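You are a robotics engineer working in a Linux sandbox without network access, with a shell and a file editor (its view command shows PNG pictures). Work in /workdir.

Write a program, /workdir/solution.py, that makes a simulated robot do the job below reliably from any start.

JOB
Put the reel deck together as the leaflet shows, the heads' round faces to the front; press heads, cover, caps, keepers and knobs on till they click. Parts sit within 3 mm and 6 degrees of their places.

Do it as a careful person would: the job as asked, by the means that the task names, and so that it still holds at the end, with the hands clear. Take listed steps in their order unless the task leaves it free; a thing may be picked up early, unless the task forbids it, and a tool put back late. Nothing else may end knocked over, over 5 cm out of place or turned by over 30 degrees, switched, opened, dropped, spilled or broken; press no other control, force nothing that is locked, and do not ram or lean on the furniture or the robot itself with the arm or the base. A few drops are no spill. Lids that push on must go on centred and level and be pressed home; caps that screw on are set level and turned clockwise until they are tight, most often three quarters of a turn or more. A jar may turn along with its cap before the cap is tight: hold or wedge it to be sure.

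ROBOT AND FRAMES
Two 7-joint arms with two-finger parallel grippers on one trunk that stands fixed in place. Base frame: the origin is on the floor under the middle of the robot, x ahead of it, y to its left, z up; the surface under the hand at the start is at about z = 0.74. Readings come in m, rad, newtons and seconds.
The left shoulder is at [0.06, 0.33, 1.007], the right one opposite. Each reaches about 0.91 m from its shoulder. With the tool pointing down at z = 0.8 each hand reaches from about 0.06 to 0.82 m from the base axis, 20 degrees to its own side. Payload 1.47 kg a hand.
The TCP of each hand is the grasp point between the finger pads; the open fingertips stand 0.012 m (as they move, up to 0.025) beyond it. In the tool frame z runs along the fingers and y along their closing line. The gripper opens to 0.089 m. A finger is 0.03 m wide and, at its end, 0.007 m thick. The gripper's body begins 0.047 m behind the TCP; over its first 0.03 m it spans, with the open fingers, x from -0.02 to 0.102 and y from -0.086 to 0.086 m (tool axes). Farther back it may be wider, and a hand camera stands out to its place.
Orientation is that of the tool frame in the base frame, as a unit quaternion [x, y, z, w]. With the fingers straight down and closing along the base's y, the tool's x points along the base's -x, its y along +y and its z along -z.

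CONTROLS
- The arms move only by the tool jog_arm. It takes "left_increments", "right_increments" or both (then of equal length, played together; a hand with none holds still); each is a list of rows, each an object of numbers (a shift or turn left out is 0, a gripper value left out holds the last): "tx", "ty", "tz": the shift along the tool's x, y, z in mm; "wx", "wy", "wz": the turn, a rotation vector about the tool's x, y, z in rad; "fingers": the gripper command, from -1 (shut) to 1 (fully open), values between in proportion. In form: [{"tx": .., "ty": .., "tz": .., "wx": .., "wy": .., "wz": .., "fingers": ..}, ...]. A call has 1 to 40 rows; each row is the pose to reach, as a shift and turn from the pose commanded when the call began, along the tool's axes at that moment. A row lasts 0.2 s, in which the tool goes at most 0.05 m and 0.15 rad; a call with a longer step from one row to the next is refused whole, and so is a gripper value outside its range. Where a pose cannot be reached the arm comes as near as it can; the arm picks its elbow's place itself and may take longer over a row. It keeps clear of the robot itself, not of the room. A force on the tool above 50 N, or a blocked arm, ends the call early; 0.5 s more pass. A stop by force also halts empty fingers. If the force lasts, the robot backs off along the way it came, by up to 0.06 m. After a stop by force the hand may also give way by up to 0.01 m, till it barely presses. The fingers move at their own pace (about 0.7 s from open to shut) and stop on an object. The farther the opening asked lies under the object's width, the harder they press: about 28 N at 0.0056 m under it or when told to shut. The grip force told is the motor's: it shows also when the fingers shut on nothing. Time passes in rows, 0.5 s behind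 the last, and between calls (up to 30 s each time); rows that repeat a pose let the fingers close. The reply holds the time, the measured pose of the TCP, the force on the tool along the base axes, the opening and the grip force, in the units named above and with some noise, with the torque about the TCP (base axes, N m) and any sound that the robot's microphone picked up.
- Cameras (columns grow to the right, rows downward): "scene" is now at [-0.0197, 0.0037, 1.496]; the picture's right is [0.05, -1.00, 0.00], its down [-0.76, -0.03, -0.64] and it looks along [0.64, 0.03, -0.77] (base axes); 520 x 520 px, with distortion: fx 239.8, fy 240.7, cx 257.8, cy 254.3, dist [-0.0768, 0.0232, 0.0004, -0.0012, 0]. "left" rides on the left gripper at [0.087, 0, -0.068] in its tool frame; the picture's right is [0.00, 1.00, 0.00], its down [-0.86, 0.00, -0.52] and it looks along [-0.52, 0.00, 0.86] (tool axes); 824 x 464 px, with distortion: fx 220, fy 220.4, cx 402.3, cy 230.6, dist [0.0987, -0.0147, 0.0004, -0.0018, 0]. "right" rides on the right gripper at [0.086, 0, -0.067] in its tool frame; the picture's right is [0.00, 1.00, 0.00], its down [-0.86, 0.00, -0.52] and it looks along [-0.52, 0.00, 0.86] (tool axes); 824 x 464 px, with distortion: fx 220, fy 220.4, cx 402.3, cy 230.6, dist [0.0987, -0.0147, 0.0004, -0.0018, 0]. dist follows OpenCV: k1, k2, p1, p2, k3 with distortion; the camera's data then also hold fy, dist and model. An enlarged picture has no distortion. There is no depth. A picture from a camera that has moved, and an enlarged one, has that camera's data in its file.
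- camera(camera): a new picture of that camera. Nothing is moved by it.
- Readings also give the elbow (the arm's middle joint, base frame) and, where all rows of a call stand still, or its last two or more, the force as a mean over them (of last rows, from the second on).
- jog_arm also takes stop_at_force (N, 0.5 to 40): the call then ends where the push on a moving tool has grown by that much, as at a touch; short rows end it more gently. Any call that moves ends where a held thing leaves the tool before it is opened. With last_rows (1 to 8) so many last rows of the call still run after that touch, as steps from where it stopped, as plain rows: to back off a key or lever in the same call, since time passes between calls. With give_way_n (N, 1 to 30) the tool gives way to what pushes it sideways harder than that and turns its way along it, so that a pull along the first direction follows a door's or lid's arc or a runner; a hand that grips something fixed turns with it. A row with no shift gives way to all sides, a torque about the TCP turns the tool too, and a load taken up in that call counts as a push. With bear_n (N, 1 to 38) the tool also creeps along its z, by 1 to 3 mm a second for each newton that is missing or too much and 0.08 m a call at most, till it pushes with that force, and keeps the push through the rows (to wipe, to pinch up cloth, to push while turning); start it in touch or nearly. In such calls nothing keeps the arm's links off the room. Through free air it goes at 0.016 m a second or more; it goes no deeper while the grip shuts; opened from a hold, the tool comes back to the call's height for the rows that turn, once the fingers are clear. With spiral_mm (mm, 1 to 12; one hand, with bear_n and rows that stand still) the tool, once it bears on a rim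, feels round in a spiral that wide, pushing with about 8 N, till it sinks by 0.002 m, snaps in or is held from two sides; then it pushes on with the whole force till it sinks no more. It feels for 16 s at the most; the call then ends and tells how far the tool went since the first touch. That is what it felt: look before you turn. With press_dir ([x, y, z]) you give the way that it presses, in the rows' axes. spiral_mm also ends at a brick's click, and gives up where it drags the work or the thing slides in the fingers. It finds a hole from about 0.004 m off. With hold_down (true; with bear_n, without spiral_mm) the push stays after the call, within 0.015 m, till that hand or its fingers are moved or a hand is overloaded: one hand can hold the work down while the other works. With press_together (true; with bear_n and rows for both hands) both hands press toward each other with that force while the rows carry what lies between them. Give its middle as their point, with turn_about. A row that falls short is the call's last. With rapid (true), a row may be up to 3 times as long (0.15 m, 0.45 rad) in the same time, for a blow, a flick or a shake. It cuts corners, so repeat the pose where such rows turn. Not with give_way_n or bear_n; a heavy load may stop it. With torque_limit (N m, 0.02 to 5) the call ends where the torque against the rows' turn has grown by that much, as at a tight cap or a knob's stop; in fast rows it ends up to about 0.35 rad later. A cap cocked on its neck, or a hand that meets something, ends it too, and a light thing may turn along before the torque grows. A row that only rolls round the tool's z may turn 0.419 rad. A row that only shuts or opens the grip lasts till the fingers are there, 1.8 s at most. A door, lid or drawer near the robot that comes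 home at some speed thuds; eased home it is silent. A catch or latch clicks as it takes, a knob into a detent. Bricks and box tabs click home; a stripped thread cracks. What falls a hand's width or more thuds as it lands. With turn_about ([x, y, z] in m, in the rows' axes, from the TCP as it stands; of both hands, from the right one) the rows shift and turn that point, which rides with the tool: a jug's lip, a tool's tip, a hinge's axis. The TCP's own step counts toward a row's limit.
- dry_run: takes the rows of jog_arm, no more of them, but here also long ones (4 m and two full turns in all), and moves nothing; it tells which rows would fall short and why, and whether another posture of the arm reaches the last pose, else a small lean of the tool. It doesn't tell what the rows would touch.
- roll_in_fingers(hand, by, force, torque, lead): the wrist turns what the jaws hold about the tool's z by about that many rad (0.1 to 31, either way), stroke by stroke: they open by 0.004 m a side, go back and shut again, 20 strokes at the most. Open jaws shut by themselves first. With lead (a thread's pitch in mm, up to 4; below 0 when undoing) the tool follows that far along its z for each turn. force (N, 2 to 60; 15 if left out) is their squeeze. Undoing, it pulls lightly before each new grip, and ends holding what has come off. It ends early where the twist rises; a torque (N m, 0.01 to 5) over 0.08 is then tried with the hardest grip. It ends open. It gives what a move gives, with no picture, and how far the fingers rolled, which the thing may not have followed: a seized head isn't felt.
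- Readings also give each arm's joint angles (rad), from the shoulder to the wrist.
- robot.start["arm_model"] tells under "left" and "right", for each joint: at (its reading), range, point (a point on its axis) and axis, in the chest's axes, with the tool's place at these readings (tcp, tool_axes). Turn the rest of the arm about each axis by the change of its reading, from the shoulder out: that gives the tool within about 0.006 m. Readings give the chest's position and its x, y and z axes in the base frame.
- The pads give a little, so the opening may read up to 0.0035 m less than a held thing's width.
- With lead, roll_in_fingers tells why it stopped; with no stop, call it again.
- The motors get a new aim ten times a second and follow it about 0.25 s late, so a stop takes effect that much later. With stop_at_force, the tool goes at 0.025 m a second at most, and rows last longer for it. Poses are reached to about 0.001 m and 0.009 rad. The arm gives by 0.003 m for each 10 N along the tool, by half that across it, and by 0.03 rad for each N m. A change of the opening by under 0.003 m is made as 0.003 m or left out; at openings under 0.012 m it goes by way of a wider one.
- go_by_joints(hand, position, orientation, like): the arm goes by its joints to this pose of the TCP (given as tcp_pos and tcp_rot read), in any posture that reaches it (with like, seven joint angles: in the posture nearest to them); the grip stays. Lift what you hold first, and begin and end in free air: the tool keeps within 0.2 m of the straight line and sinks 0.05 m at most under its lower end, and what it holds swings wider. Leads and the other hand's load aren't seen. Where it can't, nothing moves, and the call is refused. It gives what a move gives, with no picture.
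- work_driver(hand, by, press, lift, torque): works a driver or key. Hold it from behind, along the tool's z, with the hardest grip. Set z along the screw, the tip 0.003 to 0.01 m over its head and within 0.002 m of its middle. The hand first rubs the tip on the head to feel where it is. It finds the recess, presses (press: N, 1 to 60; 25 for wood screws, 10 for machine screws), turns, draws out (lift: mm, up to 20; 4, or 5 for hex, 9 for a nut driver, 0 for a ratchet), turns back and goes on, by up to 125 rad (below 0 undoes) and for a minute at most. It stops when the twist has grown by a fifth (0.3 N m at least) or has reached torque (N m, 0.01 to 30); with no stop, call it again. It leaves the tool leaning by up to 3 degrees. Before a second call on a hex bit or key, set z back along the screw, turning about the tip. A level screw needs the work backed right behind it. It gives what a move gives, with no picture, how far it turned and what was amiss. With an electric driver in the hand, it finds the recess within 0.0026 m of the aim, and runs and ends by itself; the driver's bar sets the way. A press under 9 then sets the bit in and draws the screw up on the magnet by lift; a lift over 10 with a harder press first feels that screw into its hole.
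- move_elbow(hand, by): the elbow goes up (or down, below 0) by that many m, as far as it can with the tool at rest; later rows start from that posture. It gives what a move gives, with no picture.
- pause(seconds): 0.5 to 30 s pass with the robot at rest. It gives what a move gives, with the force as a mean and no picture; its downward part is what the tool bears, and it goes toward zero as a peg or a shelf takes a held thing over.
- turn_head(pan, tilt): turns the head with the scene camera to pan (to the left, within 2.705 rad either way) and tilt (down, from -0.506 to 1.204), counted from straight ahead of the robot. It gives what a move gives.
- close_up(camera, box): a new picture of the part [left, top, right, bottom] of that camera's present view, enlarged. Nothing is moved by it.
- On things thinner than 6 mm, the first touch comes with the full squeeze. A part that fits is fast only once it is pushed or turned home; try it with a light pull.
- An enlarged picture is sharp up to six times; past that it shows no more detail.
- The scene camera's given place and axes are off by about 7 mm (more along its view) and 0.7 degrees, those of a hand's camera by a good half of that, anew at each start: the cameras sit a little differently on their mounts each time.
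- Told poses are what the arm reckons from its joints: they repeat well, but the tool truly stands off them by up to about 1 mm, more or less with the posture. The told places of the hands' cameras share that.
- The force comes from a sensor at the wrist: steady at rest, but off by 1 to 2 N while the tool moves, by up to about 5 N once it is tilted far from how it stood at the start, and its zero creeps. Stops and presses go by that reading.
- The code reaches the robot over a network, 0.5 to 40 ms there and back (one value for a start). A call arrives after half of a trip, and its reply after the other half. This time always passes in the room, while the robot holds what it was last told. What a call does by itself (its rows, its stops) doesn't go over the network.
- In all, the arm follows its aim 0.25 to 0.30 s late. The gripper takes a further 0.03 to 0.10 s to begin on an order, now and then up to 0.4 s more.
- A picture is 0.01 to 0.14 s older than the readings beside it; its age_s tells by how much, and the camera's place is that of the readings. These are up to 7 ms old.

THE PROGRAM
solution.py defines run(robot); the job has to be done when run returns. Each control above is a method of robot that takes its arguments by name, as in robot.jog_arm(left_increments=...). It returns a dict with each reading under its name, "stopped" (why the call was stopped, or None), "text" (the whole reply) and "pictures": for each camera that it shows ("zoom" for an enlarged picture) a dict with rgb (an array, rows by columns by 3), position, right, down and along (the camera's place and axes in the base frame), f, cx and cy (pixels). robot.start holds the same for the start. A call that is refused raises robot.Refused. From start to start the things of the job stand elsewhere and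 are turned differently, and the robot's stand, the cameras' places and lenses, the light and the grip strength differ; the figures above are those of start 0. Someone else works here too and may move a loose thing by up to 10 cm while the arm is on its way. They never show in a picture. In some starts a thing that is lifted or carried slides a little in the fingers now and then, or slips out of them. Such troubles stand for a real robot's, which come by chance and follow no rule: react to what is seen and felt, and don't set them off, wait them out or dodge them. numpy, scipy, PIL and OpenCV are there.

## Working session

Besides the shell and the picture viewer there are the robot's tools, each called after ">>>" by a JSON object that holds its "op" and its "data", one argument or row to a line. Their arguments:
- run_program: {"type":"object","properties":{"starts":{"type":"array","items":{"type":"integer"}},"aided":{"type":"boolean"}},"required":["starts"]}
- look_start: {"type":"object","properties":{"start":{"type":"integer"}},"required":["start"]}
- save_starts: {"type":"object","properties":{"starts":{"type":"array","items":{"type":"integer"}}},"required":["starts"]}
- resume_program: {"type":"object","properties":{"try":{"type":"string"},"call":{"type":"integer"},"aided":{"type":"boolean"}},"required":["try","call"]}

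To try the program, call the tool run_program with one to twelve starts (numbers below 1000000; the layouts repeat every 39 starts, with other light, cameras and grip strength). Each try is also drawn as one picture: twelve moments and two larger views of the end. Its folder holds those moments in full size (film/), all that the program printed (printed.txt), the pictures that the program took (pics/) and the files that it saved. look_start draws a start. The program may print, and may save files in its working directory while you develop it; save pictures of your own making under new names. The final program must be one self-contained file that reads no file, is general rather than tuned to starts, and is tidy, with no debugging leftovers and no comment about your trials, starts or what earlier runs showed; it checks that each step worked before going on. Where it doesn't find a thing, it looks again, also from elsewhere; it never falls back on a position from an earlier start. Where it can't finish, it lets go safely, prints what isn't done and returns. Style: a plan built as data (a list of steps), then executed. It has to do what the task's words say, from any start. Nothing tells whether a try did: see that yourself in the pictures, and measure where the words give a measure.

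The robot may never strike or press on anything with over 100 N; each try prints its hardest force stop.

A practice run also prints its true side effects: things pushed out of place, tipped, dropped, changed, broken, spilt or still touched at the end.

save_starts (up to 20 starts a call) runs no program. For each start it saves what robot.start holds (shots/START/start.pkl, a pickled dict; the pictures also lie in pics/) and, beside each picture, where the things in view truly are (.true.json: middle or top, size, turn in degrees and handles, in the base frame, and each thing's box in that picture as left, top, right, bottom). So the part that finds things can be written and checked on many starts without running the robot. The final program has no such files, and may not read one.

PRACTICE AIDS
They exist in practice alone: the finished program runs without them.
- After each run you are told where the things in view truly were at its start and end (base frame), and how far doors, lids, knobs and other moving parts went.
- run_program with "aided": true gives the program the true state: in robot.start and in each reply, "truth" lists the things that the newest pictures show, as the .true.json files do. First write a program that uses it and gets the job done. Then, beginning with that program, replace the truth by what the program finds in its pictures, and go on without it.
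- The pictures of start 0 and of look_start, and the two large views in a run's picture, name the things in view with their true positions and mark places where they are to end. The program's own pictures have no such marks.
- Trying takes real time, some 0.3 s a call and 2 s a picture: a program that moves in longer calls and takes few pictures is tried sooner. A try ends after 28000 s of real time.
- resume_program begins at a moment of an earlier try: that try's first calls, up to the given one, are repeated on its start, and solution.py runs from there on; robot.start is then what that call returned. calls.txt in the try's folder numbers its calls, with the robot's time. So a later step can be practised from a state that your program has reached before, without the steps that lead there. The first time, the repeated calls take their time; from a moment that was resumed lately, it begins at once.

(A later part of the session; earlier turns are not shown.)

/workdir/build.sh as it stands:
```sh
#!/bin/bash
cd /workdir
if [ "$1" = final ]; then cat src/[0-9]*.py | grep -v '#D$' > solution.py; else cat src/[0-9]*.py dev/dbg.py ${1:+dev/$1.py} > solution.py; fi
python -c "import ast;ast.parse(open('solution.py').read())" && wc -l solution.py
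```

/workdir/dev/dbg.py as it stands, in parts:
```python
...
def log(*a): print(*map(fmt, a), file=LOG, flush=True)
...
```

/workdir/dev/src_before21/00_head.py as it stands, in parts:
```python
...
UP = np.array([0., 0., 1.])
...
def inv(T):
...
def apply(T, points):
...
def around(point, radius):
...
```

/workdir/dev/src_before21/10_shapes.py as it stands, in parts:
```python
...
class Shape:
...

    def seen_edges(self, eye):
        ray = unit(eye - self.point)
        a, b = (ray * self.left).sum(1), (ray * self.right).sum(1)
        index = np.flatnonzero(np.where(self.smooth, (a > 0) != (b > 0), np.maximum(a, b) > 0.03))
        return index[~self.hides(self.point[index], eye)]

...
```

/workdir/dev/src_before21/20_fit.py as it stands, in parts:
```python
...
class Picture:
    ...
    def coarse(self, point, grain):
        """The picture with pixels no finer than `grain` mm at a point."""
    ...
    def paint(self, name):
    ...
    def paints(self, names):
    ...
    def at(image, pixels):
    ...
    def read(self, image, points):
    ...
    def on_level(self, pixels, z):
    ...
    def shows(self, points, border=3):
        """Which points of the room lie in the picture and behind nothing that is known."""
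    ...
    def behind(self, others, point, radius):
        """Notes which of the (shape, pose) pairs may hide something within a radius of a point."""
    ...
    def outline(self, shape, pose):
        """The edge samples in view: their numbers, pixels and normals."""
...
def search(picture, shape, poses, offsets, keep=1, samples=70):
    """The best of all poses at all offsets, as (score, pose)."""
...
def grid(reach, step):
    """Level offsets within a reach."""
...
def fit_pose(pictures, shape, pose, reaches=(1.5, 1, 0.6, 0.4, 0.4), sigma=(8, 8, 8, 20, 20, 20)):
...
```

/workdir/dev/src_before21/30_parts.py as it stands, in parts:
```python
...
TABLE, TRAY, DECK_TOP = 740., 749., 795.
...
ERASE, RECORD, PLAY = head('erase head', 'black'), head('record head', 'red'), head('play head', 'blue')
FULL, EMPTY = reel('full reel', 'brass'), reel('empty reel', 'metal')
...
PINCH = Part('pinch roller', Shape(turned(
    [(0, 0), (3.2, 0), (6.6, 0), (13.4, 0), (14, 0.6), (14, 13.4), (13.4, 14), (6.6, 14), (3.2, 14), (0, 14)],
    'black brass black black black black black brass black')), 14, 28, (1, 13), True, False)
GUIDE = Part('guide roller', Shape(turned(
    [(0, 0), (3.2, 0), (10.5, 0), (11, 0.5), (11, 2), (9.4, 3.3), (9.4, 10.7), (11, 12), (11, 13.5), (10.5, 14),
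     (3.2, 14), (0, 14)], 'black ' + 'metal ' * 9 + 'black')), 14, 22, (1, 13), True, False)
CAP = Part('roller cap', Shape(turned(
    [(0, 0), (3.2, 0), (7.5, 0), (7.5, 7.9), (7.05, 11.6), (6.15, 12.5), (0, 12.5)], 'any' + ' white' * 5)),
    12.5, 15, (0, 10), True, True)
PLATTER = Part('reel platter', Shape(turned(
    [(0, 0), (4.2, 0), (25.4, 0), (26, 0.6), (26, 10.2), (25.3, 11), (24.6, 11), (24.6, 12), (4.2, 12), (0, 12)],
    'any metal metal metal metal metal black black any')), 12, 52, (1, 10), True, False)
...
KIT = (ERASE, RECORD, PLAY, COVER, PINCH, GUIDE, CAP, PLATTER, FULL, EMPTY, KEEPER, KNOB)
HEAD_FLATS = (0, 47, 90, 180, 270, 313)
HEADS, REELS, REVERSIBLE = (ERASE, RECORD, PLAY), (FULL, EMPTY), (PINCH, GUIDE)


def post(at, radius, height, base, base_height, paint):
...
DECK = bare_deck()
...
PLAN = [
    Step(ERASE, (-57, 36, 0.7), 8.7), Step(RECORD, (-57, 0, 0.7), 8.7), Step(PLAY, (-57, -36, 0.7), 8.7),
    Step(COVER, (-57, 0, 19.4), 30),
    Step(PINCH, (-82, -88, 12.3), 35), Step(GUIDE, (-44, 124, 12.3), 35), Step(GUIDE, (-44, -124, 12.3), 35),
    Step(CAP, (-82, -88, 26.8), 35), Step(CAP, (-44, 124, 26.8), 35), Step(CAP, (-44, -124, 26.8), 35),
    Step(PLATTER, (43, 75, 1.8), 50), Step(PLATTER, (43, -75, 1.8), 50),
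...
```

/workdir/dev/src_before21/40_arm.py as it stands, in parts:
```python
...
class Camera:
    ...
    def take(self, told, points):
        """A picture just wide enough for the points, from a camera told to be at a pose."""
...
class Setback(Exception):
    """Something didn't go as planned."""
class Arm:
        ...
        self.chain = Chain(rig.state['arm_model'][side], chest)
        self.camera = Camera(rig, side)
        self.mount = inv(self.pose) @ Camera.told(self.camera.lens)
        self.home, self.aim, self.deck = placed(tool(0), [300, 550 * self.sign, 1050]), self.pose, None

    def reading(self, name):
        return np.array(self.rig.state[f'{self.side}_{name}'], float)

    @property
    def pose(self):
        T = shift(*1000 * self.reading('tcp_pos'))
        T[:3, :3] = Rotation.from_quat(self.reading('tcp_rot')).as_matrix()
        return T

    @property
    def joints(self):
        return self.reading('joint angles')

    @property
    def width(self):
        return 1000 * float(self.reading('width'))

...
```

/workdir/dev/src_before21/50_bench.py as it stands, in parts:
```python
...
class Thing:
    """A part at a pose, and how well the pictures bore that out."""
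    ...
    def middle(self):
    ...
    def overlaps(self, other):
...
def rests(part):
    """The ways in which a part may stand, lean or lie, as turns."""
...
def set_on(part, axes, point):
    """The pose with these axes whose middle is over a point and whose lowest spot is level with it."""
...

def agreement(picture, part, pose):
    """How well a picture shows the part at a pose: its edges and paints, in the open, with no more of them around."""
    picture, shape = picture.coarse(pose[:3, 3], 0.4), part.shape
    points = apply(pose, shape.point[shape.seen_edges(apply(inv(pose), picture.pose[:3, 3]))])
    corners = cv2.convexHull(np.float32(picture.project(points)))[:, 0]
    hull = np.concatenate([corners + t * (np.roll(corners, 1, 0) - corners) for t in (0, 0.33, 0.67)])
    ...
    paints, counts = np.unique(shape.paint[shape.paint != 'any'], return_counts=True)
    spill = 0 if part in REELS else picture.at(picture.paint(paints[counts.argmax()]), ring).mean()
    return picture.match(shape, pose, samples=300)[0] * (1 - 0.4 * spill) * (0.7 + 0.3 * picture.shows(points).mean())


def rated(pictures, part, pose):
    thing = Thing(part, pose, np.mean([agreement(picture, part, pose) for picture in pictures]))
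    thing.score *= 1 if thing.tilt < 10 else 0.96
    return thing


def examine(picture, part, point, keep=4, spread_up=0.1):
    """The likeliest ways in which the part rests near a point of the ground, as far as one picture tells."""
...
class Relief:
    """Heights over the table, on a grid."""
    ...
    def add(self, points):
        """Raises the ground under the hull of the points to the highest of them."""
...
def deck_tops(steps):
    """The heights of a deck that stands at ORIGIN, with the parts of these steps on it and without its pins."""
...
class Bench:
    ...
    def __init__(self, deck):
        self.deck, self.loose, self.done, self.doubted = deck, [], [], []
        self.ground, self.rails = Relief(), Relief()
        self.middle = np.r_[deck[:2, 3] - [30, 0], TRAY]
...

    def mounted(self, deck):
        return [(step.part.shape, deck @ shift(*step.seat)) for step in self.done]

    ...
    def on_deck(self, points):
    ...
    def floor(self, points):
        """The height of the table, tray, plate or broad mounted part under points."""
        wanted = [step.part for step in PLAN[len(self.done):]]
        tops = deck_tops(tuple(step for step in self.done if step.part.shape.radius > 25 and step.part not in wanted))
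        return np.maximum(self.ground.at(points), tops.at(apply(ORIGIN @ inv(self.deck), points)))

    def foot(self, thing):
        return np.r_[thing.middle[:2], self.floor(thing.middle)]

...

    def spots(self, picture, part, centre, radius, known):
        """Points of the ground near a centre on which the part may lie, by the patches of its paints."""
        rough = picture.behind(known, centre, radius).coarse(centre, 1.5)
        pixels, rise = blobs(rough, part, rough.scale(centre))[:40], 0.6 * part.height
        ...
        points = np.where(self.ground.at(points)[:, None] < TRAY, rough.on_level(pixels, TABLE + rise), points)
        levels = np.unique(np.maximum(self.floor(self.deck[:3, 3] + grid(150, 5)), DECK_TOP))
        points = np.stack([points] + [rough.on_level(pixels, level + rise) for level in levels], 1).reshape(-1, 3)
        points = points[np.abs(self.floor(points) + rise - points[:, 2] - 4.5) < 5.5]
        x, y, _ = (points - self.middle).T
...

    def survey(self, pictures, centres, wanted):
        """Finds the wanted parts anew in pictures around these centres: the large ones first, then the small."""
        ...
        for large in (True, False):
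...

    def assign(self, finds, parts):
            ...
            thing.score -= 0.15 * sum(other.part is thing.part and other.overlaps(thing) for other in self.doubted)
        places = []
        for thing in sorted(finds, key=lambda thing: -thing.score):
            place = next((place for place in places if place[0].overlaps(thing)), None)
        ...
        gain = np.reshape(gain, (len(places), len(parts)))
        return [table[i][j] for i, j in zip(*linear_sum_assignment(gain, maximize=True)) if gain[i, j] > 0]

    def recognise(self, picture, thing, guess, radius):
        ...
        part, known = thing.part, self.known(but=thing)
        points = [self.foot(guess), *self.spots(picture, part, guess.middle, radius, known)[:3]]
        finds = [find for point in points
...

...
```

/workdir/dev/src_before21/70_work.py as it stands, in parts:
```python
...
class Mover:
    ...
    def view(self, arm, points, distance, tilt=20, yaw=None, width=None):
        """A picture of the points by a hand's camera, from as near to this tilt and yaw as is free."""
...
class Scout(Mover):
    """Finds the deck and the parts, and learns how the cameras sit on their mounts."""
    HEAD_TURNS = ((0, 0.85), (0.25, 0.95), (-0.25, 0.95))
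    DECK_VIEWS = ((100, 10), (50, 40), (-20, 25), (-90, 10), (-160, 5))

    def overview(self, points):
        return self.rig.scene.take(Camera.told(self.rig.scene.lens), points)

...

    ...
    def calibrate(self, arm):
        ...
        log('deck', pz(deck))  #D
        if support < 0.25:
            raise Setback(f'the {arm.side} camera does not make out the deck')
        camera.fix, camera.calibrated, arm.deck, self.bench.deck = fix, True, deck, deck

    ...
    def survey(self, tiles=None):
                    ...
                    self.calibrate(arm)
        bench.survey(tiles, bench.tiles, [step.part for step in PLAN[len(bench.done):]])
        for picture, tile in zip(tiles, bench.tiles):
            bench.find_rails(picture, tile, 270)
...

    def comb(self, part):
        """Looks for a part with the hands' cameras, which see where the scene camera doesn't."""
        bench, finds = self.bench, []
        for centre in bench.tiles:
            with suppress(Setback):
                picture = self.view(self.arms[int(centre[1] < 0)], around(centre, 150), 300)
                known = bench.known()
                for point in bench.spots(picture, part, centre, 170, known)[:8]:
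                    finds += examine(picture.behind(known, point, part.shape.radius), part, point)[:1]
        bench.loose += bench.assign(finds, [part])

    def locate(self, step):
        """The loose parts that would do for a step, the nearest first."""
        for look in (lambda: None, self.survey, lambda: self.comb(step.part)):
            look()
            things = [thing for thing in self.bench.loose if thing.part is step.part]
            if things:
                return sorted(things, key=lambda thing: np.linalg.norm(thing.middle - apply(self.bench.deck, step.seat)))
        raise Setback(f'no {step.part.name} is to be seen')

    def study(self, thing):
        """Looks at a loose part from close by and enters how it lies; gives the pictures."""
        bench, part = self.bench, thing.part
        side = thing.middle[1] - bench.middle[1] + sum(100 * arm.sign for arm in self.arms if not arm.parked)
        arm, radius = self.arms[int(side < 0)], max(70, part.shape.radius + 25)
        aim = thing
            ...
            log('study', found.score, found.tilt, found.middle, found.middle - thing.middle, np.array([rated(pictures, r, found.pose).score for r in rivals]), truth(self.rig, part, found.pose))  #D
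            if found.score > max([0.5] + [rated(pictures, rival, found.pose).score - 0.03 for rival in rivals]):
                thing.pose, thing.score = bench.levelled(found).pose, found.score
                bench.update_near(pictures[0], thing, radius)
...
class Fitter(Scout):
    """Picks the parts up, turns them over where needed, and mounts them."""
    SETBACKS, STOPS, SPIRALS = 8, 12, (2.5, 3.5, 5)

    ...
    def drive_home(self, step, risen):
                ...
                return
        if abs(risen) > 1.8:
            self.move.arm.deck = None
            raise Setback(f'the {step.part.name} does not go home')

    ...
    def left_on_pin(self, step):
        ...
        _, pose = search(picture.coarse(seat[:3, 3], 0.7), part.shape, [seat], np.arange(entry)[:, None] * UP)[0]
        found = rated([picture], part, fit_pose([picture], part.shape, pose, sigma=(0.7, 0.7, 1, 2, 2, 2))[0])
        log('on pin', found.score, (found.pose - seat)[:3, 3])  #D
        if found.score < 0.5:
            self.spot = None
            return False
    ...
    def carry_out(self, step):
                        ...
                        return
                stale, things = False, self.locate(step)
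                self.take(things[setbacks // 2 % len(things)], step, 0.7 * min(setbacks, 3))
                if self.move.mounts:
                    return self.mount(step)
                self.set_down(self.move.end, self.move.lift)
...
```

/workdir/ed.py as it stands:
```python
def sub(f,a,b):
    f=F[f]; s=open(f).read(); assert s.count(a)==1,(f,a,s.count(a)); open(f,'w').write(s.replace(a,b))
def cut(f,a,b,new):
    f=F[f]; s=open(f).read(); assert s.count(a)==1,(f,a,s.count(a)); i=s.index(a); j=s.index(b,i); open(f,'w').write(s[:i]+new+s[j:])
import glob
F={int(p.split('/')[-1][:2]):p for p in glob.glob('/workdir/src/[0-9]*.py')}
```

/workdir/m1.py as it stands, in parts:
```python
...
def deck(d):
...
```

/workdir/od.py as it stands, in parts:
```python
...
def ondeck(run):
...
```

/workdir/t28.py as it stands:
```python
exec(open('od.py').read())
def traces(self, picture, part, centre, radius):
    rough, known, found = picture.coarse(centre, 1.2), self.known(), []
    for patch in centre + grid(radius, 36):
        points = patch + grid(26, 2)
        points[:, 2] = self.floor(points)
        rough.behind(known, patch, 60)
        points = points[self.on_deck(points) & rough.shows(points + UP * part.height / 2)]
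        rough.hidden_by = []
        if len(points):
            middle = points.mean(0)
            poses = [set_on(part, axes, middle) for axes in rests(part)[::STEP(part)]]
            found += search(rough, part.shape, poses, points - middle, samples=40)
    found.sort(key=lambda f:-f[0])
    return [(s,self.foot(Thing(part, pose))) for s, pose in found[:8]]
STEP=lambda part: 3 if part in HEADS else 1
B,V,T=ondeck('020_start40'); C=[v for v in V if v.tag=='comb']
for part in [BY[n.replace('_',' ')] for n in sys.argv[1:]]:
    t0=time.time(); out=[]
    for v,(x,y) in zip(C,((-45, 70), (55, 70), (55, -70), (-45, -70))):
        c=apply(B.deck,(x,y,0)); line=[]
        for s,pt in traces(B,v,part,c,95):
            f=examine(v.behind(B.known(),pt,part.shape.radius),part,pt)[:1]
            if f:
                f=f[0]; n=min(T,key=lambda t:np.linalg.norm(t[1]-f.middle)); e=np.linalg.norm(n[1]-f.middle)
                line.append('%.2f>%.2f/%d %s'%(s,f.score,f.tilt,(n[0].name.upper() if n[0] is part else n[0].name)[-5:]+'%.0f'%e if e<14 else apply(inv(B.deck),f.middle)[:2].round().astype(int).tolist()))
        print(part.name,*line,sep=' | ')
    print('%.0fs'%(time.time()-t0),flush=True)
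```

```bash
cd /workdir; cat > e23.py <<'E'
exec(open('ed.py').read())
sub(10,'''    def seen_edges(self, eye):''','''    def encloses(self, points, depth):
        return (self.planes[..., :3] @ points.T < self.planes[..., 3:] - depth).all(1).any(0)

    def seen_edges(self, eye):''')
sub(30,'''HEADS, REELS, REVERSIBLE = (ERASE, RECORD, PLAY), (FULL, EMPTY), (PINCH, GUIDE)
''','''HEADS, REELS, REVERSIBLE = (ERASE, RECORD, PLAY), (FULL, EMPTY), (PINCH, GUIDE)
PALE = (*HEADS, GUIDE, CAP, PLATTER)
''')
sub(50,'''    @property
    def on_bevel(self):''','''    @property
    def sure(self):
        return self.score > 0.56

    @property
    def on_bevel(self):''')
sub(50,"def agreement(picture, part, pose):","def agreement(picture, part, pose, stands_out=True):")
sub(50,"    spill = 0 if part in REELS else picture.at(picture.paint(paints[counts.argmax()]), ring).mean()\n",
"    spill = picture.at(picture.paint(paints[counts.argmax()]), ring).mean() if stands_out and part not in REELS else 0\n")
sub(50,'''    thing = Thing(part, pose, np.mean([agreement(picture, part, pose) for picture in pictures]))
    thing.score *= 1 if thing.tilt < 10 else 0.96
''','''    thing = Thing(part, pose)
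    stands_out = part not in PALE or thing.middle[2] < DECK_TOP
    thing.score = np.mean([agreement(picture, part, pose, stands_out) for picture in pictures])
    thing.score *= 1 if thing.tilt < 10 else 0.96
''')
sub(50,'''        self.deck, self.loose, self.done, self.doubted = deck, [], [], []
''','''        self.deck, self.loose, self.done, self.doubted = deck, [], [], []
''')
sub(50,'''    def mounted(self, deck):''','''    def wanted(self):
        return [step.part for step in PLAN[len(self.done):]]

    def lacks(self, part):
        return sum(thing.part is part and thing.sure for thing in self.loose) < self.wanted().count(part)

    def mounted(self, deck):''')
sub(50,'''        wanted = [step.part for step in PLAN[len(self.done):]]
        tops = deck_tops(tuple(step for step in self.done if step.part.shape.radius > 25 and step.part not in wanted))
''','''        broad = [step for step in self.done if step.part.shape.radius > 25 and step.part not in self.wanted()]
        tops = deck_tops(tuple(broad))
''')
sub(50,'''    def foot(self, thing):''','''    def clashes(self, thing):
        """Whether a thing would reach into the deck's pins and sockets or into a mounted part."""
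        skin = apply(thing.pose, thing.part.shape.skin[::3])
        solids = [(DECK, self.deck)] + self.mounted(self.deck)
        return np.any([shape.encloses(apply(inv(pose), skin), 1) for shape, pose in solids], axis=0).mean() > 0.04

    def foot(self, thing):''')
cut(50,"        levels = np.unique(np.maximum(self.floor(","        points = points[np.abs(self.floor(points)",
'''        levels = [] if part in PALE else np.unique(np.maximum(self.floor(self.deck[:3, 3] + grid(150, 5)), DECK_TOP))
        points = np.stack([points] + [rough.on_level(pixels, level + rise) for level in levels], 1).reshape(-1, 3)
''')
cut(50,"    def survey(self, pictures, centres, wanted):","        places = []\n",
'''    def traces(self, picture, part, centre, radius):
        """Points of the deck near a centre on which the part may lie, by its outline."""
        rough, known, found = picture.coarse(centre, 1.2), self.known(), []
        for patch in centre + grid(radius, 36):
            points = patch + grid(26, 2)
            points[:, 2] = self.floor(points)
            points = points[self.on_deck(points) & rough.behind(known, patch, 60).shows(points + UP * part.height / 2)]
            if len(points):
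                middle, rough.hidden_by = points.mean(0), []
                poses = [set_on(part, axes, middle) for axes in rests(part)[::3 if part in HEADS else 1]]
                found += search(rough, part.shape, poses, points - middle, samples=40)
        return [self.foot(Thing(part, pose)) for _, pose in sorted(found, key=lambda find: -find[0])]

    def finds(self, picture, part, points):
        """The likeliest way in which the part rests at each of the points, marked down where that seems odd."""
        known, taken, finds = self.known(), Relief(), []
        for thing in self.loose:
            taken.add(apply(thing.pose, thing.part.shape.point))
        for point in points:
            finds += examine(picture.behind(known, point, part.shape.radius), part, point, 3)[:1]
        for thing in finds:
            thing.score -= 0.25 * (taken.at(thing.middle) > TABLE)
            thing.score -= 0.15 * sum(other.part is part and other.overlaps(thing) for other in self.doubted)
            if self.on_deck(thing.middle):
                thing.score -= 0.25 if self.clashes(thing) else 0.1
        return finds

    def survey(self, pictures):
        """Finds the wanted parts anew in pictures of the tiles: the large ones first, then the small."""
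        former, self.loose = self.loose, []
        for large in (True, False):
            parts, finds = [part for part in self.wanted() if (part.shape.radius > 25) == large], []
            for (k, picture), part in product(enumerate(pictures), [part for part in KIT if part in parts]):
                points = np.array([self.foot(thing) for thing in former if thing.part is part]).reshape(-1, 3)
                points = np.r_[points, self.spots(picture, part, self.tiles[k], 230, self.known())]
                far = np.linalg.norm(points[:, None, :2] - self.tiles[:, :2], axis=2)
                finds += self.finds(picture, part, points[far[:, k] < far.min(1) + 20][:10])
            self.assign(finds, parts)

    def assign(self, finds, parts):
        """Shares the finds out among the parts, at most one to a place, and enters them as loose."""
''')
sub(50,"        return [table[i][j] for i, j in zip(*linear_sum_assignment(gain, maximize=True)) if gain[i, j] > 0]",
"        self.loose += [table[i][j] for i, j in zip(*linear_sum_assignment(gain, maximize=True)) if gain[i, j] > 0]")
sub(70,"        bench.survey(tiles, bench.tiles, [step.part for step in PLAN[len(bench.done):]])\n","        bench.survey(tiles)\n")
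sub(70,"        if support < 0.25:\n            raise Setback(f'the {arm.side} camera","        if support < 0.3:\n            raise Setback(f'the {arm.side} camera")
cut(70,"    def comb(self, part):","    def study(self, thing):",
'''    def comb(self, part):
        """Looks for a missing part with the hands' cameras, first on the deck and then on the table."""
        bench = self.bench
        for centres, radius in ((apply(bench.deck, self.DECK_PATCHES), 95), (bench.tiles, 160)):
            if not bench.lacks(part):
                return
            finds = [thing for thing in bench.loose if thing.part is part and not thing.sure]
            bench.loose = [thing for thing in bench.loose if thing not in finds]
            for centre in centres:
                with suppress(Setback):
                    picture = self.view(self.arms[int(centre[1] < bench.middle[1])], around(centre, radius), 130 + radius)
                    seek = bench.spots if centres is bench.tiles else bench.traces
                    finds += bench.finds(picture, part, seek(picture, part, centre, radius)[:8])
            bench.assign(finds, [part] * bench.missing(part))
            log('comb', *['%.2f t%d %s' % (t.score, t.tilt, t.middle.round()) for t in sorted(finds, key=lambda t: -t.score)[:6]])  #D

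    def locate(self, step):
        """The loose parts that would do for a step: the surest ones, the nearest first."""
        things = [thing for thing in self.bench.loose if thing.part is step.part]
        if not things:
            raise Setback(f'no {step.part.name} is to be seen')
        things = [thing for thing in things if thing.sure] or things
        return sorted(things, key=lambda thing: np.linalg.norm(thing.middle - apply(self.bench.deck, step.seat)))

''')
sub(70,"if not bench.lacks(part):","if not bench.missing(part):")
sub(50,'''    def lacks(self, part):
        return sum(thing.part is part and thing.sure for thing in self.loose) < self.wanted().count(part)
''','''    def missing(self, part):
        """How many of a part are still wanted and not found for sure."""
        return max(0, self.wanted().count(part) - sum(thing.part is part and thing.sure for thing in self.loose))
''')
sub(50,"    def spots(self, picture, part, centre, radius, known):","    def spots(self, picture, part, centre, radius, but=None):")
sub(50,"        rough = picture.behind(known, centre, radius).coarse(centre, 1.5)","        rough = picture.behind(self.known(but), centre, radius).coarse(centre, 1.5)")
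sub(50,"self.tiles[k], 230, self.known())]","self.tiles[k], 230)]")
sub(50,"*self.spots(picture, part, guess.middle, radius, known)[:3]]","*self.spots(picture, part, guess.middle, radius, thing)[:3]]")
sub(70,"    DECK_VIEWS = ((100, 10), (50, 40), (-20, 25), (-90, 10), (-160, 5))\n",
"    DECK_VIEWS = ((100, 10), (50, 40), (-20, 25), (-90, 10), (-160, 5))\n    DECK_PATCHES = ((-45, 70, 0), (55, 70, 0), (55, -70, 0), (-45, -70, 0))\n")
sub(70,'''            if found.score > max([0.5] + [rated(pictures, rival, found.pose).score - 0.03 for rival in rivals]):
''','''            bars = [0.5 if thing.sure else 0.6] + [rated(pictures, rival, found.pose).score - 0.03 for rival in rivals]
            if found.score > max(bars) and not bench.clashes(found):
''')
sub(70,"    SETBACKS, STOPS, SPIRALS = 8, 12, (2.5, 3.5, 5)","    SETBACKS, STOPS, SPIRALS = 12, 12, (2.5, 3.5, 5)")
sub(70,'''                        return
                stale, things = False, self.locate(step)
                self.take(things[setbacks // 2 % len(things)], step, 0.7 * min(setbacks, 3))
''','''                        return
                    self.comb(step.part)
                stale, things = False, self.locate(step)
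                self.take(things[setbacks // 3 % len(things)], step, 0.7 * np.clip(setbacks - 1, 0, 3))
''')
sub(70,'''        found = rated([picture], part, fit_pose([picture], part.shape, pose, sigma=(0.7, 0.7, 1, 2, 2, 2))[0])
        log('on pin', found.score, (found.pose - seat)[:3, 3])  #D
        if found.score < 0.5:
''','''        pose, support = fit_pose([picture], part.shape, pose, sigma=(0.7, 0.7, 1, 2, 2, 2))
        found = rated([picture], part, pose)
        log('on pin', found.score, support, (found.pose - seat)[:3, 3])  #D
        if found.score + 0.6 * support < 0.7:
''')
sub(70,'''        if abs(risen) > 1.8:
            self.move.arm.deck = None
''','''        if abs(risen) > 1.8:
            self.move.arm.deck, self.spot = None, self.spot if risen > 0 else None
''')
E
python e23.py && ./build.sh drop; cat t8.py; grep -n "def bench" -A14 off.py
```

```text
1988 solution.py
exec(open('off.py').read())
import time
for s in map(int,sys.argv[1:]):
    V,th,deck=caldata(s); t0=time.time(); B=Bench(deck); P=V[1:9]
    B.tiles=deck[:3,3]*[1,1,0]+[(x,y,749) for y in (430,160,-160,-430) for x in (-120,110)]; B.find_furniture(V[0],P); t1=time.time()
    keep=[]; old=B.assign
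    def spy(f,p): keep.extend(f); return old(f,p)
    B.assign=spy
    B.survey(P,B.tiles,[st.part for st in PLAN]); t2=time.time(); [B.find_rails(p,t,270) for p,t in zip(P,B.tiles)]
    out=[]; E=[]
    for f in B.loose:
        ts=[t for t in th if t['name']==f.part.name]
        if not ts: out.append('%s %.2f/%d'%(f.part.name[:4],f.score,f.tilt)); continue
        t=min(ts,key=lambda t:np.linalg.norm(np.array(t['centre'])*1000-f.middle)); e=f.middle-np.array(t['centre'])*1000; E.append(e)
        tt=min(t['tilt'],180-t['tilt']) if f.part in REVERSIBLE else t['tilt']
        if np.linalg.norm(e)>5 or abs(f.tilt-tt)>8 or f.score<.6: out.append('%s %.2f/%d(%d)%s'%(f.part.name,f.score,f.tilt,tt,e.round().astype(int).tolist()))
    junk=[f for f in keep if not any(f.overlaps(g) for g in B.loose)]; j=max(junk,key=lambda f:f.score)
    print(s,len(B.loose),len(keep),'%.1f %.1f %.1fs'%(t1-t0,t2-t1,time.time()-t2),'junk',j.part.name,round(j.score,2),(j.middle-B.middle).round(),'leaf',(B.leaflet[:2,3]-B.middle[:2]).round(),out)
    pickle.dump((B.ground.z,B.rails.z,B.middle,B.leaflet,[(f.part.name,f.pose,f.score) for f in B.loose]),open(f'v/bench{s}.pkl','wb'))
79:def bench(s,deck):
80-    B=Bench(deck); B.ground.z,B.rails.z,B.middle,B.leaflet,L=pickle.load(open(f'/workdir/v/bench{s}.pkl','rb'))
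81-    B.loose=[Thing(BY[n],T,sc) for n,T,sc in L]; return B
82-class FakeRobot:
83-    def __init__(self,s): self.start=pickle.load(open(f'/workdir/shots/{s}/start.pkl','rb'))
```

```bash
cd /workdir; cat > e24.py <<'E'
exec(open('ed.py').read())
sub(70,'''        if abs(risen) > 1.8:
            self.move.arm.deck, self.spot = None, self.spot if risen > 0 else None
''','''        if risen < -1.8:
            self.spot = None
        if abs(risen) > 1.8:
            self.move.arm.deck = None
''')
E
python e24.py; cat >> dev/dbg.py <<'E'

import resource
_co = Fitter.carry_out
def carry_out(self, step):
    log('rss', resource.getrusage(resource.RUSAGE_SELF).ru_maxrss // 1024)
    return _co(self, step)
Fitter.carry_out = carry_out
E
./build.sh drop; sed -i 's/B.survey(P,B.tiles,\[st.part for st in PLAN\])/B.survey(P)/; s/^import time/import time\ndef log(*a): pass/; s/    pickle.dump/    0 and pickle.dump/' t8.py
cat > t30.py <<'E'
exec(open('od.py').read())
B,V,T=ondeck('020_start40'); C=[v for v in V if v.tag=='comb']
print([(t[0].name,apply(inv(B.deck),t[1]).round().tolist(),t[2]) for t in T if B.on_deck(t[1])])
for part in [t[0] for t in T if B.on_deck(t[1])]+[PINCH]:
    t0=time.time(); F=[]
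    for v,c in zip(C,apply(B.deck,Scout.DECK_PATCHES)):
        F+=B.finds(v,part,B.traces(v,part,c,95)[:8])
    F.sort(key=lambda f:-f.score); out=[]
    for f in F[:7]:
        n=min(T,key=lambda t:np.linalg.norm(t[1]-f.middle)); e=np.linalg.norm(n[1]-f.middle)
        out.append('%.2f/%d %s'%(f.score,f.tilt,(n[0].name.upper() if n[0] is part else n[0].name)[-5:]+'%.0f'%e if e<14 else apply(inv(B.deck),f.middle)[:2].round().astype(int).tolist()))
    print(part.name,*out,'%.0fs'%(time.time()-t0),sep=' | ',flush=True)
E
(python t8.py 1 2 13 20 23 > v/t8.txt 2>&1 &) ; python t30.py; sleep 20; cat v/t8.txt
```

```text
1997 solution.py
[('guide roller', [85.0, 111.0, 7.0], 0), ('reel platter', [6.0, -118.0, 6.0], 0), ('guide roller', [65.0, 12.0, 7.0], 0), ('pinch roller', [-19.0, 1.0, 7.0], 0), ('reel keeper', [-79.0, -26.0, 9.0], 0), ('black knob', [41.0, -48.0, 10.0], 180), ('roller cap', [25.0, 49.0, 6.0], 180), ('roller cap', [5.0, 121.0, 6.0], 0), ('erase head', [87.0, -108.0, 14.0], 0)]
guide roller | 0.70/2 OLLER1 | 0.70/2 OLLER1 | 0.68/2 OLLER2 | 0.63/1 OLLER1 | 0.63/1 OLLER1 | 0.53/88 [102, -113] | 0.53/88 [102, -112] | 9s
reel platter | 0.76/0 ATTER1 | 0.76/0 ATTER1 | 0.75/2 ATTER1 | 0.73/2 ATTER1 | 0.73/2 ATTER1 | 0.73/2 ATTER1 | 0.47/39 oller13 | 5s
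guide roller | 0.70/2 OLLER1 | 0.70/2 OLLER1 | 0.68/2 OLLER2 | 0.63/1 OLLER1 | 0.63/1 OLLER1 | 0.53/88 [102, -113] | 0.53/88 [102, -112] | 8s
pinch roller | 0.73/0 OLLER1 | 0.73/0 OLLER1 | 0.69/1 OLLER1 | 0.69/1 OLLER1 | 0.62/0 OLLER1 | 0.44/86 [113, -11] | 0.44/87 [113, 12] | 7s
reel keeper | 0.73/0 EEPER1 | 0.73/0 EEPER1 | 0.73/0 EEPER1 | 0.64/0 EEPER1 | 7s
black knob | 0.73/159  KNOB3 | 0.72/159  KNOB3 | 0.71/159  KNOB3 | 0.57/148 oller9 | 0.52/176  KNOB2 | 0.51/176  KNOB1 | 0.50/150 [-35, 108] | 8s
roller cap | 0.74/179 R CAP1 | 0.74/179 R CAP1 | 0.74/179 R CAP1 | 0.74/179 R CAP1 | 0.65/2 R CAP1 | 0.65/2 R CAP1 | 0.59/91 [101, -115] | 7s
roller cap | 0.74/179 R CAP1 | 0.74/179 R CAP1 | 0.74/179 R CAP1 | 0.74/179 R CAP1 | 0.65/2 R CAP1 | 0.65/2 R CAP1 | 0.59/91 [101, -115] | 6s
erase head | 0.78/3  HEAD2 | 0.61/3  knob10 | 0.61/3  knob10 | 0.58/1  knob8 | 0.58/1  knob8 | 0.58/2 oller12 | 0.57/2  knob6 | 20s
pinch roller | 0.73/0 OLLER1 | 0.73/0 OLLER1 | 0.69/1 OLLER1 | 0.69/1 OLLER1 | 0.62/0 OLLER1 | 0.44/86 [113, -11] | 0.44/87 [113, 12] | 7s
```

```bash
cd /workdir; sleep 45; cat v/t8.txt
```

```text
(no output)
```

```bash
cd /workdir; sleep 60; cat v/t8.txt; ps aux | grep t8 | head -3
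```

```text
1 18 184 1.0 38.0 0.1s junk roller cap 0.49 [231. 191.  -1.] leaf [204. -21.] ['head 0.78/1', 'full reel 0.48/0(0)[-1, 0, 1]', 'reel keeper 0.79/3(0)[3, -2, -9]', 'play 0.68/1', 'reco 0.62/1']
2 18 195 0.8 34.6 0.1s junk guide roller 0.6 [285. 221.   2.] leaf [206.   3.] ['head 0.68/4', 'play 0.66/2', 'black knob 0.55/179(180)[-2, 0, 1]', 'reco 0.55/3']
13 18 170 0.8 29.2 0.1s junk roller cap 0.46 [262. 209.  -1.] leaf [207.   0.] ['head 0.79/4', 'play 0.69/1', 'reco 0.57/92']
20 18 160 0.7 33.6 0.1s junk erase head 0.58 [-144.  192.   14.] leaf [203. -18.] ['head 0.75/2', 'play 0.69/1', 'reco 0.61/1']
23 18 176 0.7 32.4 0.1s junk roller cap 0.57 [ 198. -167.   -0.] leaf [208.  -9.] ['head 0.72/1', 'play 0.69/2', 'reco 0.57/1']
agent    11182  0.0  0.0   4320  2668 ?        S    00:45   0:00 grep t8
```

>>> {"op": "run_program", "data": {
  "starts": [41,48,53,62],
  "aided": true
}}

```text
start 41: the program ran to its end; ended at 1444 s after 783 calls; force stops 0; side effects: none; picture: runs/021_start41/film.png
truly, at the start (base frame, m): reel deck middle [0.71, -0.05, 0.792], turned -90.0 degrees; reel platter middle [0.753, 0.183, 0.755], turned -126.0 degrees; full reel middle [0.738, 0.356, 0.76], turned 85.0 degrees; guide roller middle [0.557, 0.314, 0.756], turned 8.0 degrees; reel platter middle [0.752, -0.251, 0.755], turned 20.0 degrees; empty reel middle [0.741, -0.42, 0.76], turned -88.0 degrees; guide roller middle [0.621, 0.148, 0.756], turned -105.0 degrees; pinch roller middle [0.606, 0.261, 0.756], turned -93.0 degrees; reel keeper middle [0.608, 0.362, 0.758], turned -87.0 degrees; black knob middle [0.549, 0.271, 0.758], turned -58.0 degrees; reel keeper middle [0.691, -0.282, 0.758], turned -88.0 degrees; black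 knob middle [0.535, 0.438, 0.749], turned -147.0 degrees; roller cap middle [0.567, 0.353, 0.755], turned -91.0 degrees; roller cap middle [0.647, 0.278, 0.755], turned 89.0 degrees; roller cap middle [0.656, 0.17, 0.755], turned -16.0 degrees; erase head middle [0.62, -0.46, 0.758], turned 105.0 degrees
truly, at the end (base frame, m): reel deck middle [0.71, -0.05, 0.792], turned -90.0 degrees; reel platter middle [0.753, 0.183, 0.755], turned -126.0 degrees; full reel middle [0.738, 0.356, 0.76], turned 85.0 degrees; guide roller middle [0.557, 0.314, 0.756], turned 8.0 degrees; reel platter middle [0.752, -0.251, 0.755], turned 20.0 degrees; empty reel middle [0.741, -0.42, 0.76], turned -88.0 degrees; guide roller middle [0.621, 0.148, 0.756], turned -105.0 degrees; pinch roller middle [0.606, 0.261, 0.756], turned -93.0 degrees; reel keeper middle [0.608, 0.362, 0.758], turned -87.0 degrees; black knob middle [0.549, 0.271, 0.758], turned -58.0 degrees; reel keeper middle [0.691, -0.282, 0.758], turned -88.0 degrees; black knob middle [0.535, 0.438, 0.749], turned -147.0 degrees; roller cap middle [0.567, 0.353, 0.755], turned -91.0 degrees; roller cap middle [0.647, 0.278, 0.755], turned 89.0 degrees; roller cap middle [0.656, 0.17, 0.755], turned -16.0 degrees; erase head middle [0.652, -0.014, 0.81], turned -90.0 degrees
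Stopped: the right hand cannot look there. Not mounted: play head, head cover, pinch roller, guide roller, guide roller, roller cap, roller cap, roller cap, reel platter, reel platter, full reel, empty reel, reel keeper, reel keeper, black knob, black knob.

start 48: the program ran to its end; ended at 1446 s after 913 calls; force stops 0; side effects: none; picture: runs/021_start48/film.png
truly, at the start (base frame, m): reel deck middle [0.598, 0.005, 0.792], turned -91.0 degrees; reel platter middle [0.672, 0.221, 0.755], turned -93.0 degrees; full reel middle [0.643, 0.357, 0.76], turned -93.0 degrees; guide roller middle [0.493, 0.36, 0.756], turned 45.0 degrees; reel platter middle [0.658, -0.233, 0.755], turned 170.0 degrees; empty reel middle [0.65, -0.365, 0.76], turned -90.0 degrees; guide roller middle [0.598, 0.261, 0.756], turned 118.0 degrees; pinch roller middle [0.446, 0.32, 0.756], turned 99.0 degrees; reel keeper middle [0.592, 0.22, 0.758], turned -93.0 degrees; black knob middle [0.55, 0.32, 0.758], turned -100.0 degrees; reel keeper middle [0.46, -0.399, 0.758], turned -174.0 degrees; black knob middle [0.483, 0.465, 0.751], turned 179.0 degrees; roller cap middle [0.533, 0.226, 0.755], turned 113.0 degrees; roller cap middle [0.528, 0.265, 0.755], turned 59.0 degrees; roller cap middle [0.566, 0.454, 0.746], turned 110.0 degrees; erase head middle [0.528, -0.373, 0.758], turned 33.0 degrees
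truly, at the end (base frame, m): reel deck middle [0.598, 0.005, 0.792], turned -91.0 degrees; reel platter middle [0.641, 0.079, 0.803], turned 137.0 degrees; full reel middle [0.642, 0.079, 0.82], turned 86.0 degrees; guide roller middle [0.551, -0.118, 0.814], turned -80.0 degrees; reel platter middle [0.639, -0.071, 0.803], turned -122.0 degrees; empty reel middle [0.638, -0.071, 0.82], turned 142.0 degrees; guide roller middle [0.555, 0.129, 0.814], turned -36.0 degrees; pinch roller middle [0.513, -0.081, 0.814], turned -4.0 degrees; reel keeper middle [0.641, 0.079, 0.843], turned 140.0 degrees; black knob middle [0.51, 0.131, 0.807], turned 108.0 degrees; reel keeper middle [0.638, -0.071, 0.843], turned 132.0 degrees; black knob middle [0.505, -0.122, 0.807], turned -26.0 degrees; roller cap middle [0.513, -0.081, 0.828], turned 60.0 degrees; roller cap middle [0.555, 0.13, 0.828], turned -60.0 degrees; roller cap middle [0.55, -0.118, 0.828], turned 21.0 degrees; record head middle [0.54, 0.006, 0.81], turned -91.0 degrees
The reel deck is put together.

start 53: the program ran to its end; ended at 1763 s after 1110 calls; force stops 0; side effects: none; picture: runs/021_start53/film.png
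truly, at the start (base frame, m): reel deck middle [0.591, 0.049, 0.792], turned -88.0 degrees; reel platter middle [0.655, 0.311, 0.755], turned 179.0 degrees; full reel middle [0.65, 0.415, 0.76], turned -90.0 degrees; guide roller middle [0.493, 0.241, 0.756], turned -99.0 degrees; reel platter middle [0.664, -0.149, 0.755], turned -9.0 degrees; empty reel middle [0.65, -0.315, 0.76], turned -90.0 degrees; guide roller middle [0.514, 0.37, 0.756], turned -53.0 degrees; pinch roller middle [0.546, 0.45, 0.756], turned 161.0 degrees; reel keeper middle [0.515, 0.291, 0.758], turned 19.0 degrees; black knob middle [0.568, 0.246, 0.758], turned -44.0 degrees; reel keeper middle [0.585, -0.157, 0.758], turned -112.0 degrees; black knob middle [0.493, 0.486, 0.758], turned -95.0 degrees; roller cap middle [0.445, 0.322, 0.755], turned 46.0 degrees; roller cap middle [0.57, 0.31, 0.755], turned -73.0 degrees; roller cap middle [0.451, 0.523, 0.746], turned -9.0 degrees; erase head middle [0.53, -0.295, 0.765], turned -90.0 degrees
truly, at the end (base frame, m): reel deck middle [0.591, 0.049, 0.792], turned -88.0 degrees; reel platter middle [0.631, 0.125, 0.803], turned 52.0 degrees; full reel middle [0.631, 0.125, 0.82], turned 143.0 degrees; guide roller middle [0.543, 0.172, 0.814], turned 158.0 degrees; reel platter middle [0.635, -0.025, 0.803], turned 121.0 degrees; empty reel middle [0.635, -0.025, 0.82], turned -88.0 degrees; guide roller middle [0.55, -0.077, 0.814], turned -13.0 degrees; pinch roller middle [0.511, -0.041, 0.814], turned 48.0 degrees; reel keeper middle [0.631, 0.125, 0.843], turned -111.0 degrees; black knob middle [0.599, 0.223, 0.751], turned 87.0 degrees; reel keeper middle [0.635, -0.025, 0.843], turned -57.0 degrees; black knob middle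 [0.498, 0.17, 0.807], turned 52.0 degrees; roller cap middle [0.543, 0.171, 0.828], turned -143.0 degrees; roller cap middle [0.511, -0.042, 0.828], turned -122.0 degrees; roller cap middle [0.55, -0.076, 0.828], turned 47.0 degrees; erase head middle [0.532, 0.083, 0.81], turned -89.0 degrees
Stopped: there is no way to take the black knob to its place. Not mounted: black knob.

start 62: the program ran to its end; ended at 1775 s after 1237 calls; force stops 1, the hardest at 50 N; side effects: none; picture: runs/021_start62/film.png
truly, at the start (base frame, m): reel deck middle [0.652, -0.098, 0.792], turned 101.0 degrees; reel platter middle [0.818, 0.21, 0.746], turned -111.0 degrees; full reel middle [0.7, 0.265, 0.76], turned -90.0 degrees; guide roller middle [0.644, 0.137, 0.756], turned -18.0 degrees; reel platter middle [0.735, -0.33, 0.755], turned -90.0 degrees; empty reel middle [0.7, -0.465, 0.76], turned -90.0 degrees; guide roller middle [0.57, 0.141, 0.756], turned 85.0 degrees; pinch roller middle [0.53, 0.127, 0.756], turned -4.0 degrees; reel keeper middle [0.543, 0.321, 0.758], turned -106.0 degrees; black knob middle [0.599, 0.318, 0.758], turned 37.0 degrees; reel keeper middle [0.513, -0.325, 0.758], turned -85.0 degrees; black knob middle [0.495, 0.336, 0.758], turned 31.0 degrees; roller cap middle [0.545, 0.264, 0.755], turned 121.0 degrees; roller cap middle [0.644, 0.098, 0.755], turned -40.0 degrees; roller cap middle [0.659, 0.178, 0.755], turned 176.0 degrees; erase head middle [0.58, -0.47, 0.758], turned 55.0 degrees
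truly, at the end (base frame, m): reel deck middle [0.652, -0.098, 0.792], turned 101.0 degrees; reel platter middle [0.818, 0.21, 0.746], turned -111.0 degrees; full reel middle [0.7, 0.265, 0.76], turned -90.0 degrees; guide roller middle [0.647, 0.077, 0.752], turned -5.0 degrees; reel platter middle [0.735, -0.33, 0.755], turned -90.0 degrees; empty reel middle [0.7, -0.465, 0.76], turned -90.0 degrees; guide roller middle [0.719, -0.212, 0.814], turned 45.0 degrees; pinch roller middle [0.717, 0.004, 0.814], turned 170.0 degrees; reel keeper middle [0.543, 0.321, 0.758], turned -106.0 degrees; black knob middle [0.599, 0.318, 0.758], turned 37.0 degrees; reel keeper middle [0.513, -0.325, 0.758], turned -85.0 degrees; black knob middle [0.495, 0.336, 0.758], turned 31.0 degrees; roller cap middle [0.545, 0.264, 0.755], turned 121.0 degrees; roller cap middle [0.644, 0.098, 0.755], turned -40.0 degrees; roller cap middle [0.659, 0.178, 0.755], turned 176.0 degrees; erase head middle [0.716, -0.123, 0.81], turned 101.0 degrees
Stopped: the guide roller is not where it was seen. Not mounted: guide roller, roller cap, roller cap, roller cap, reel platter, reel platter, full reel, empty reel, reel keeper, reel keeper, black knob, black knob.
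```

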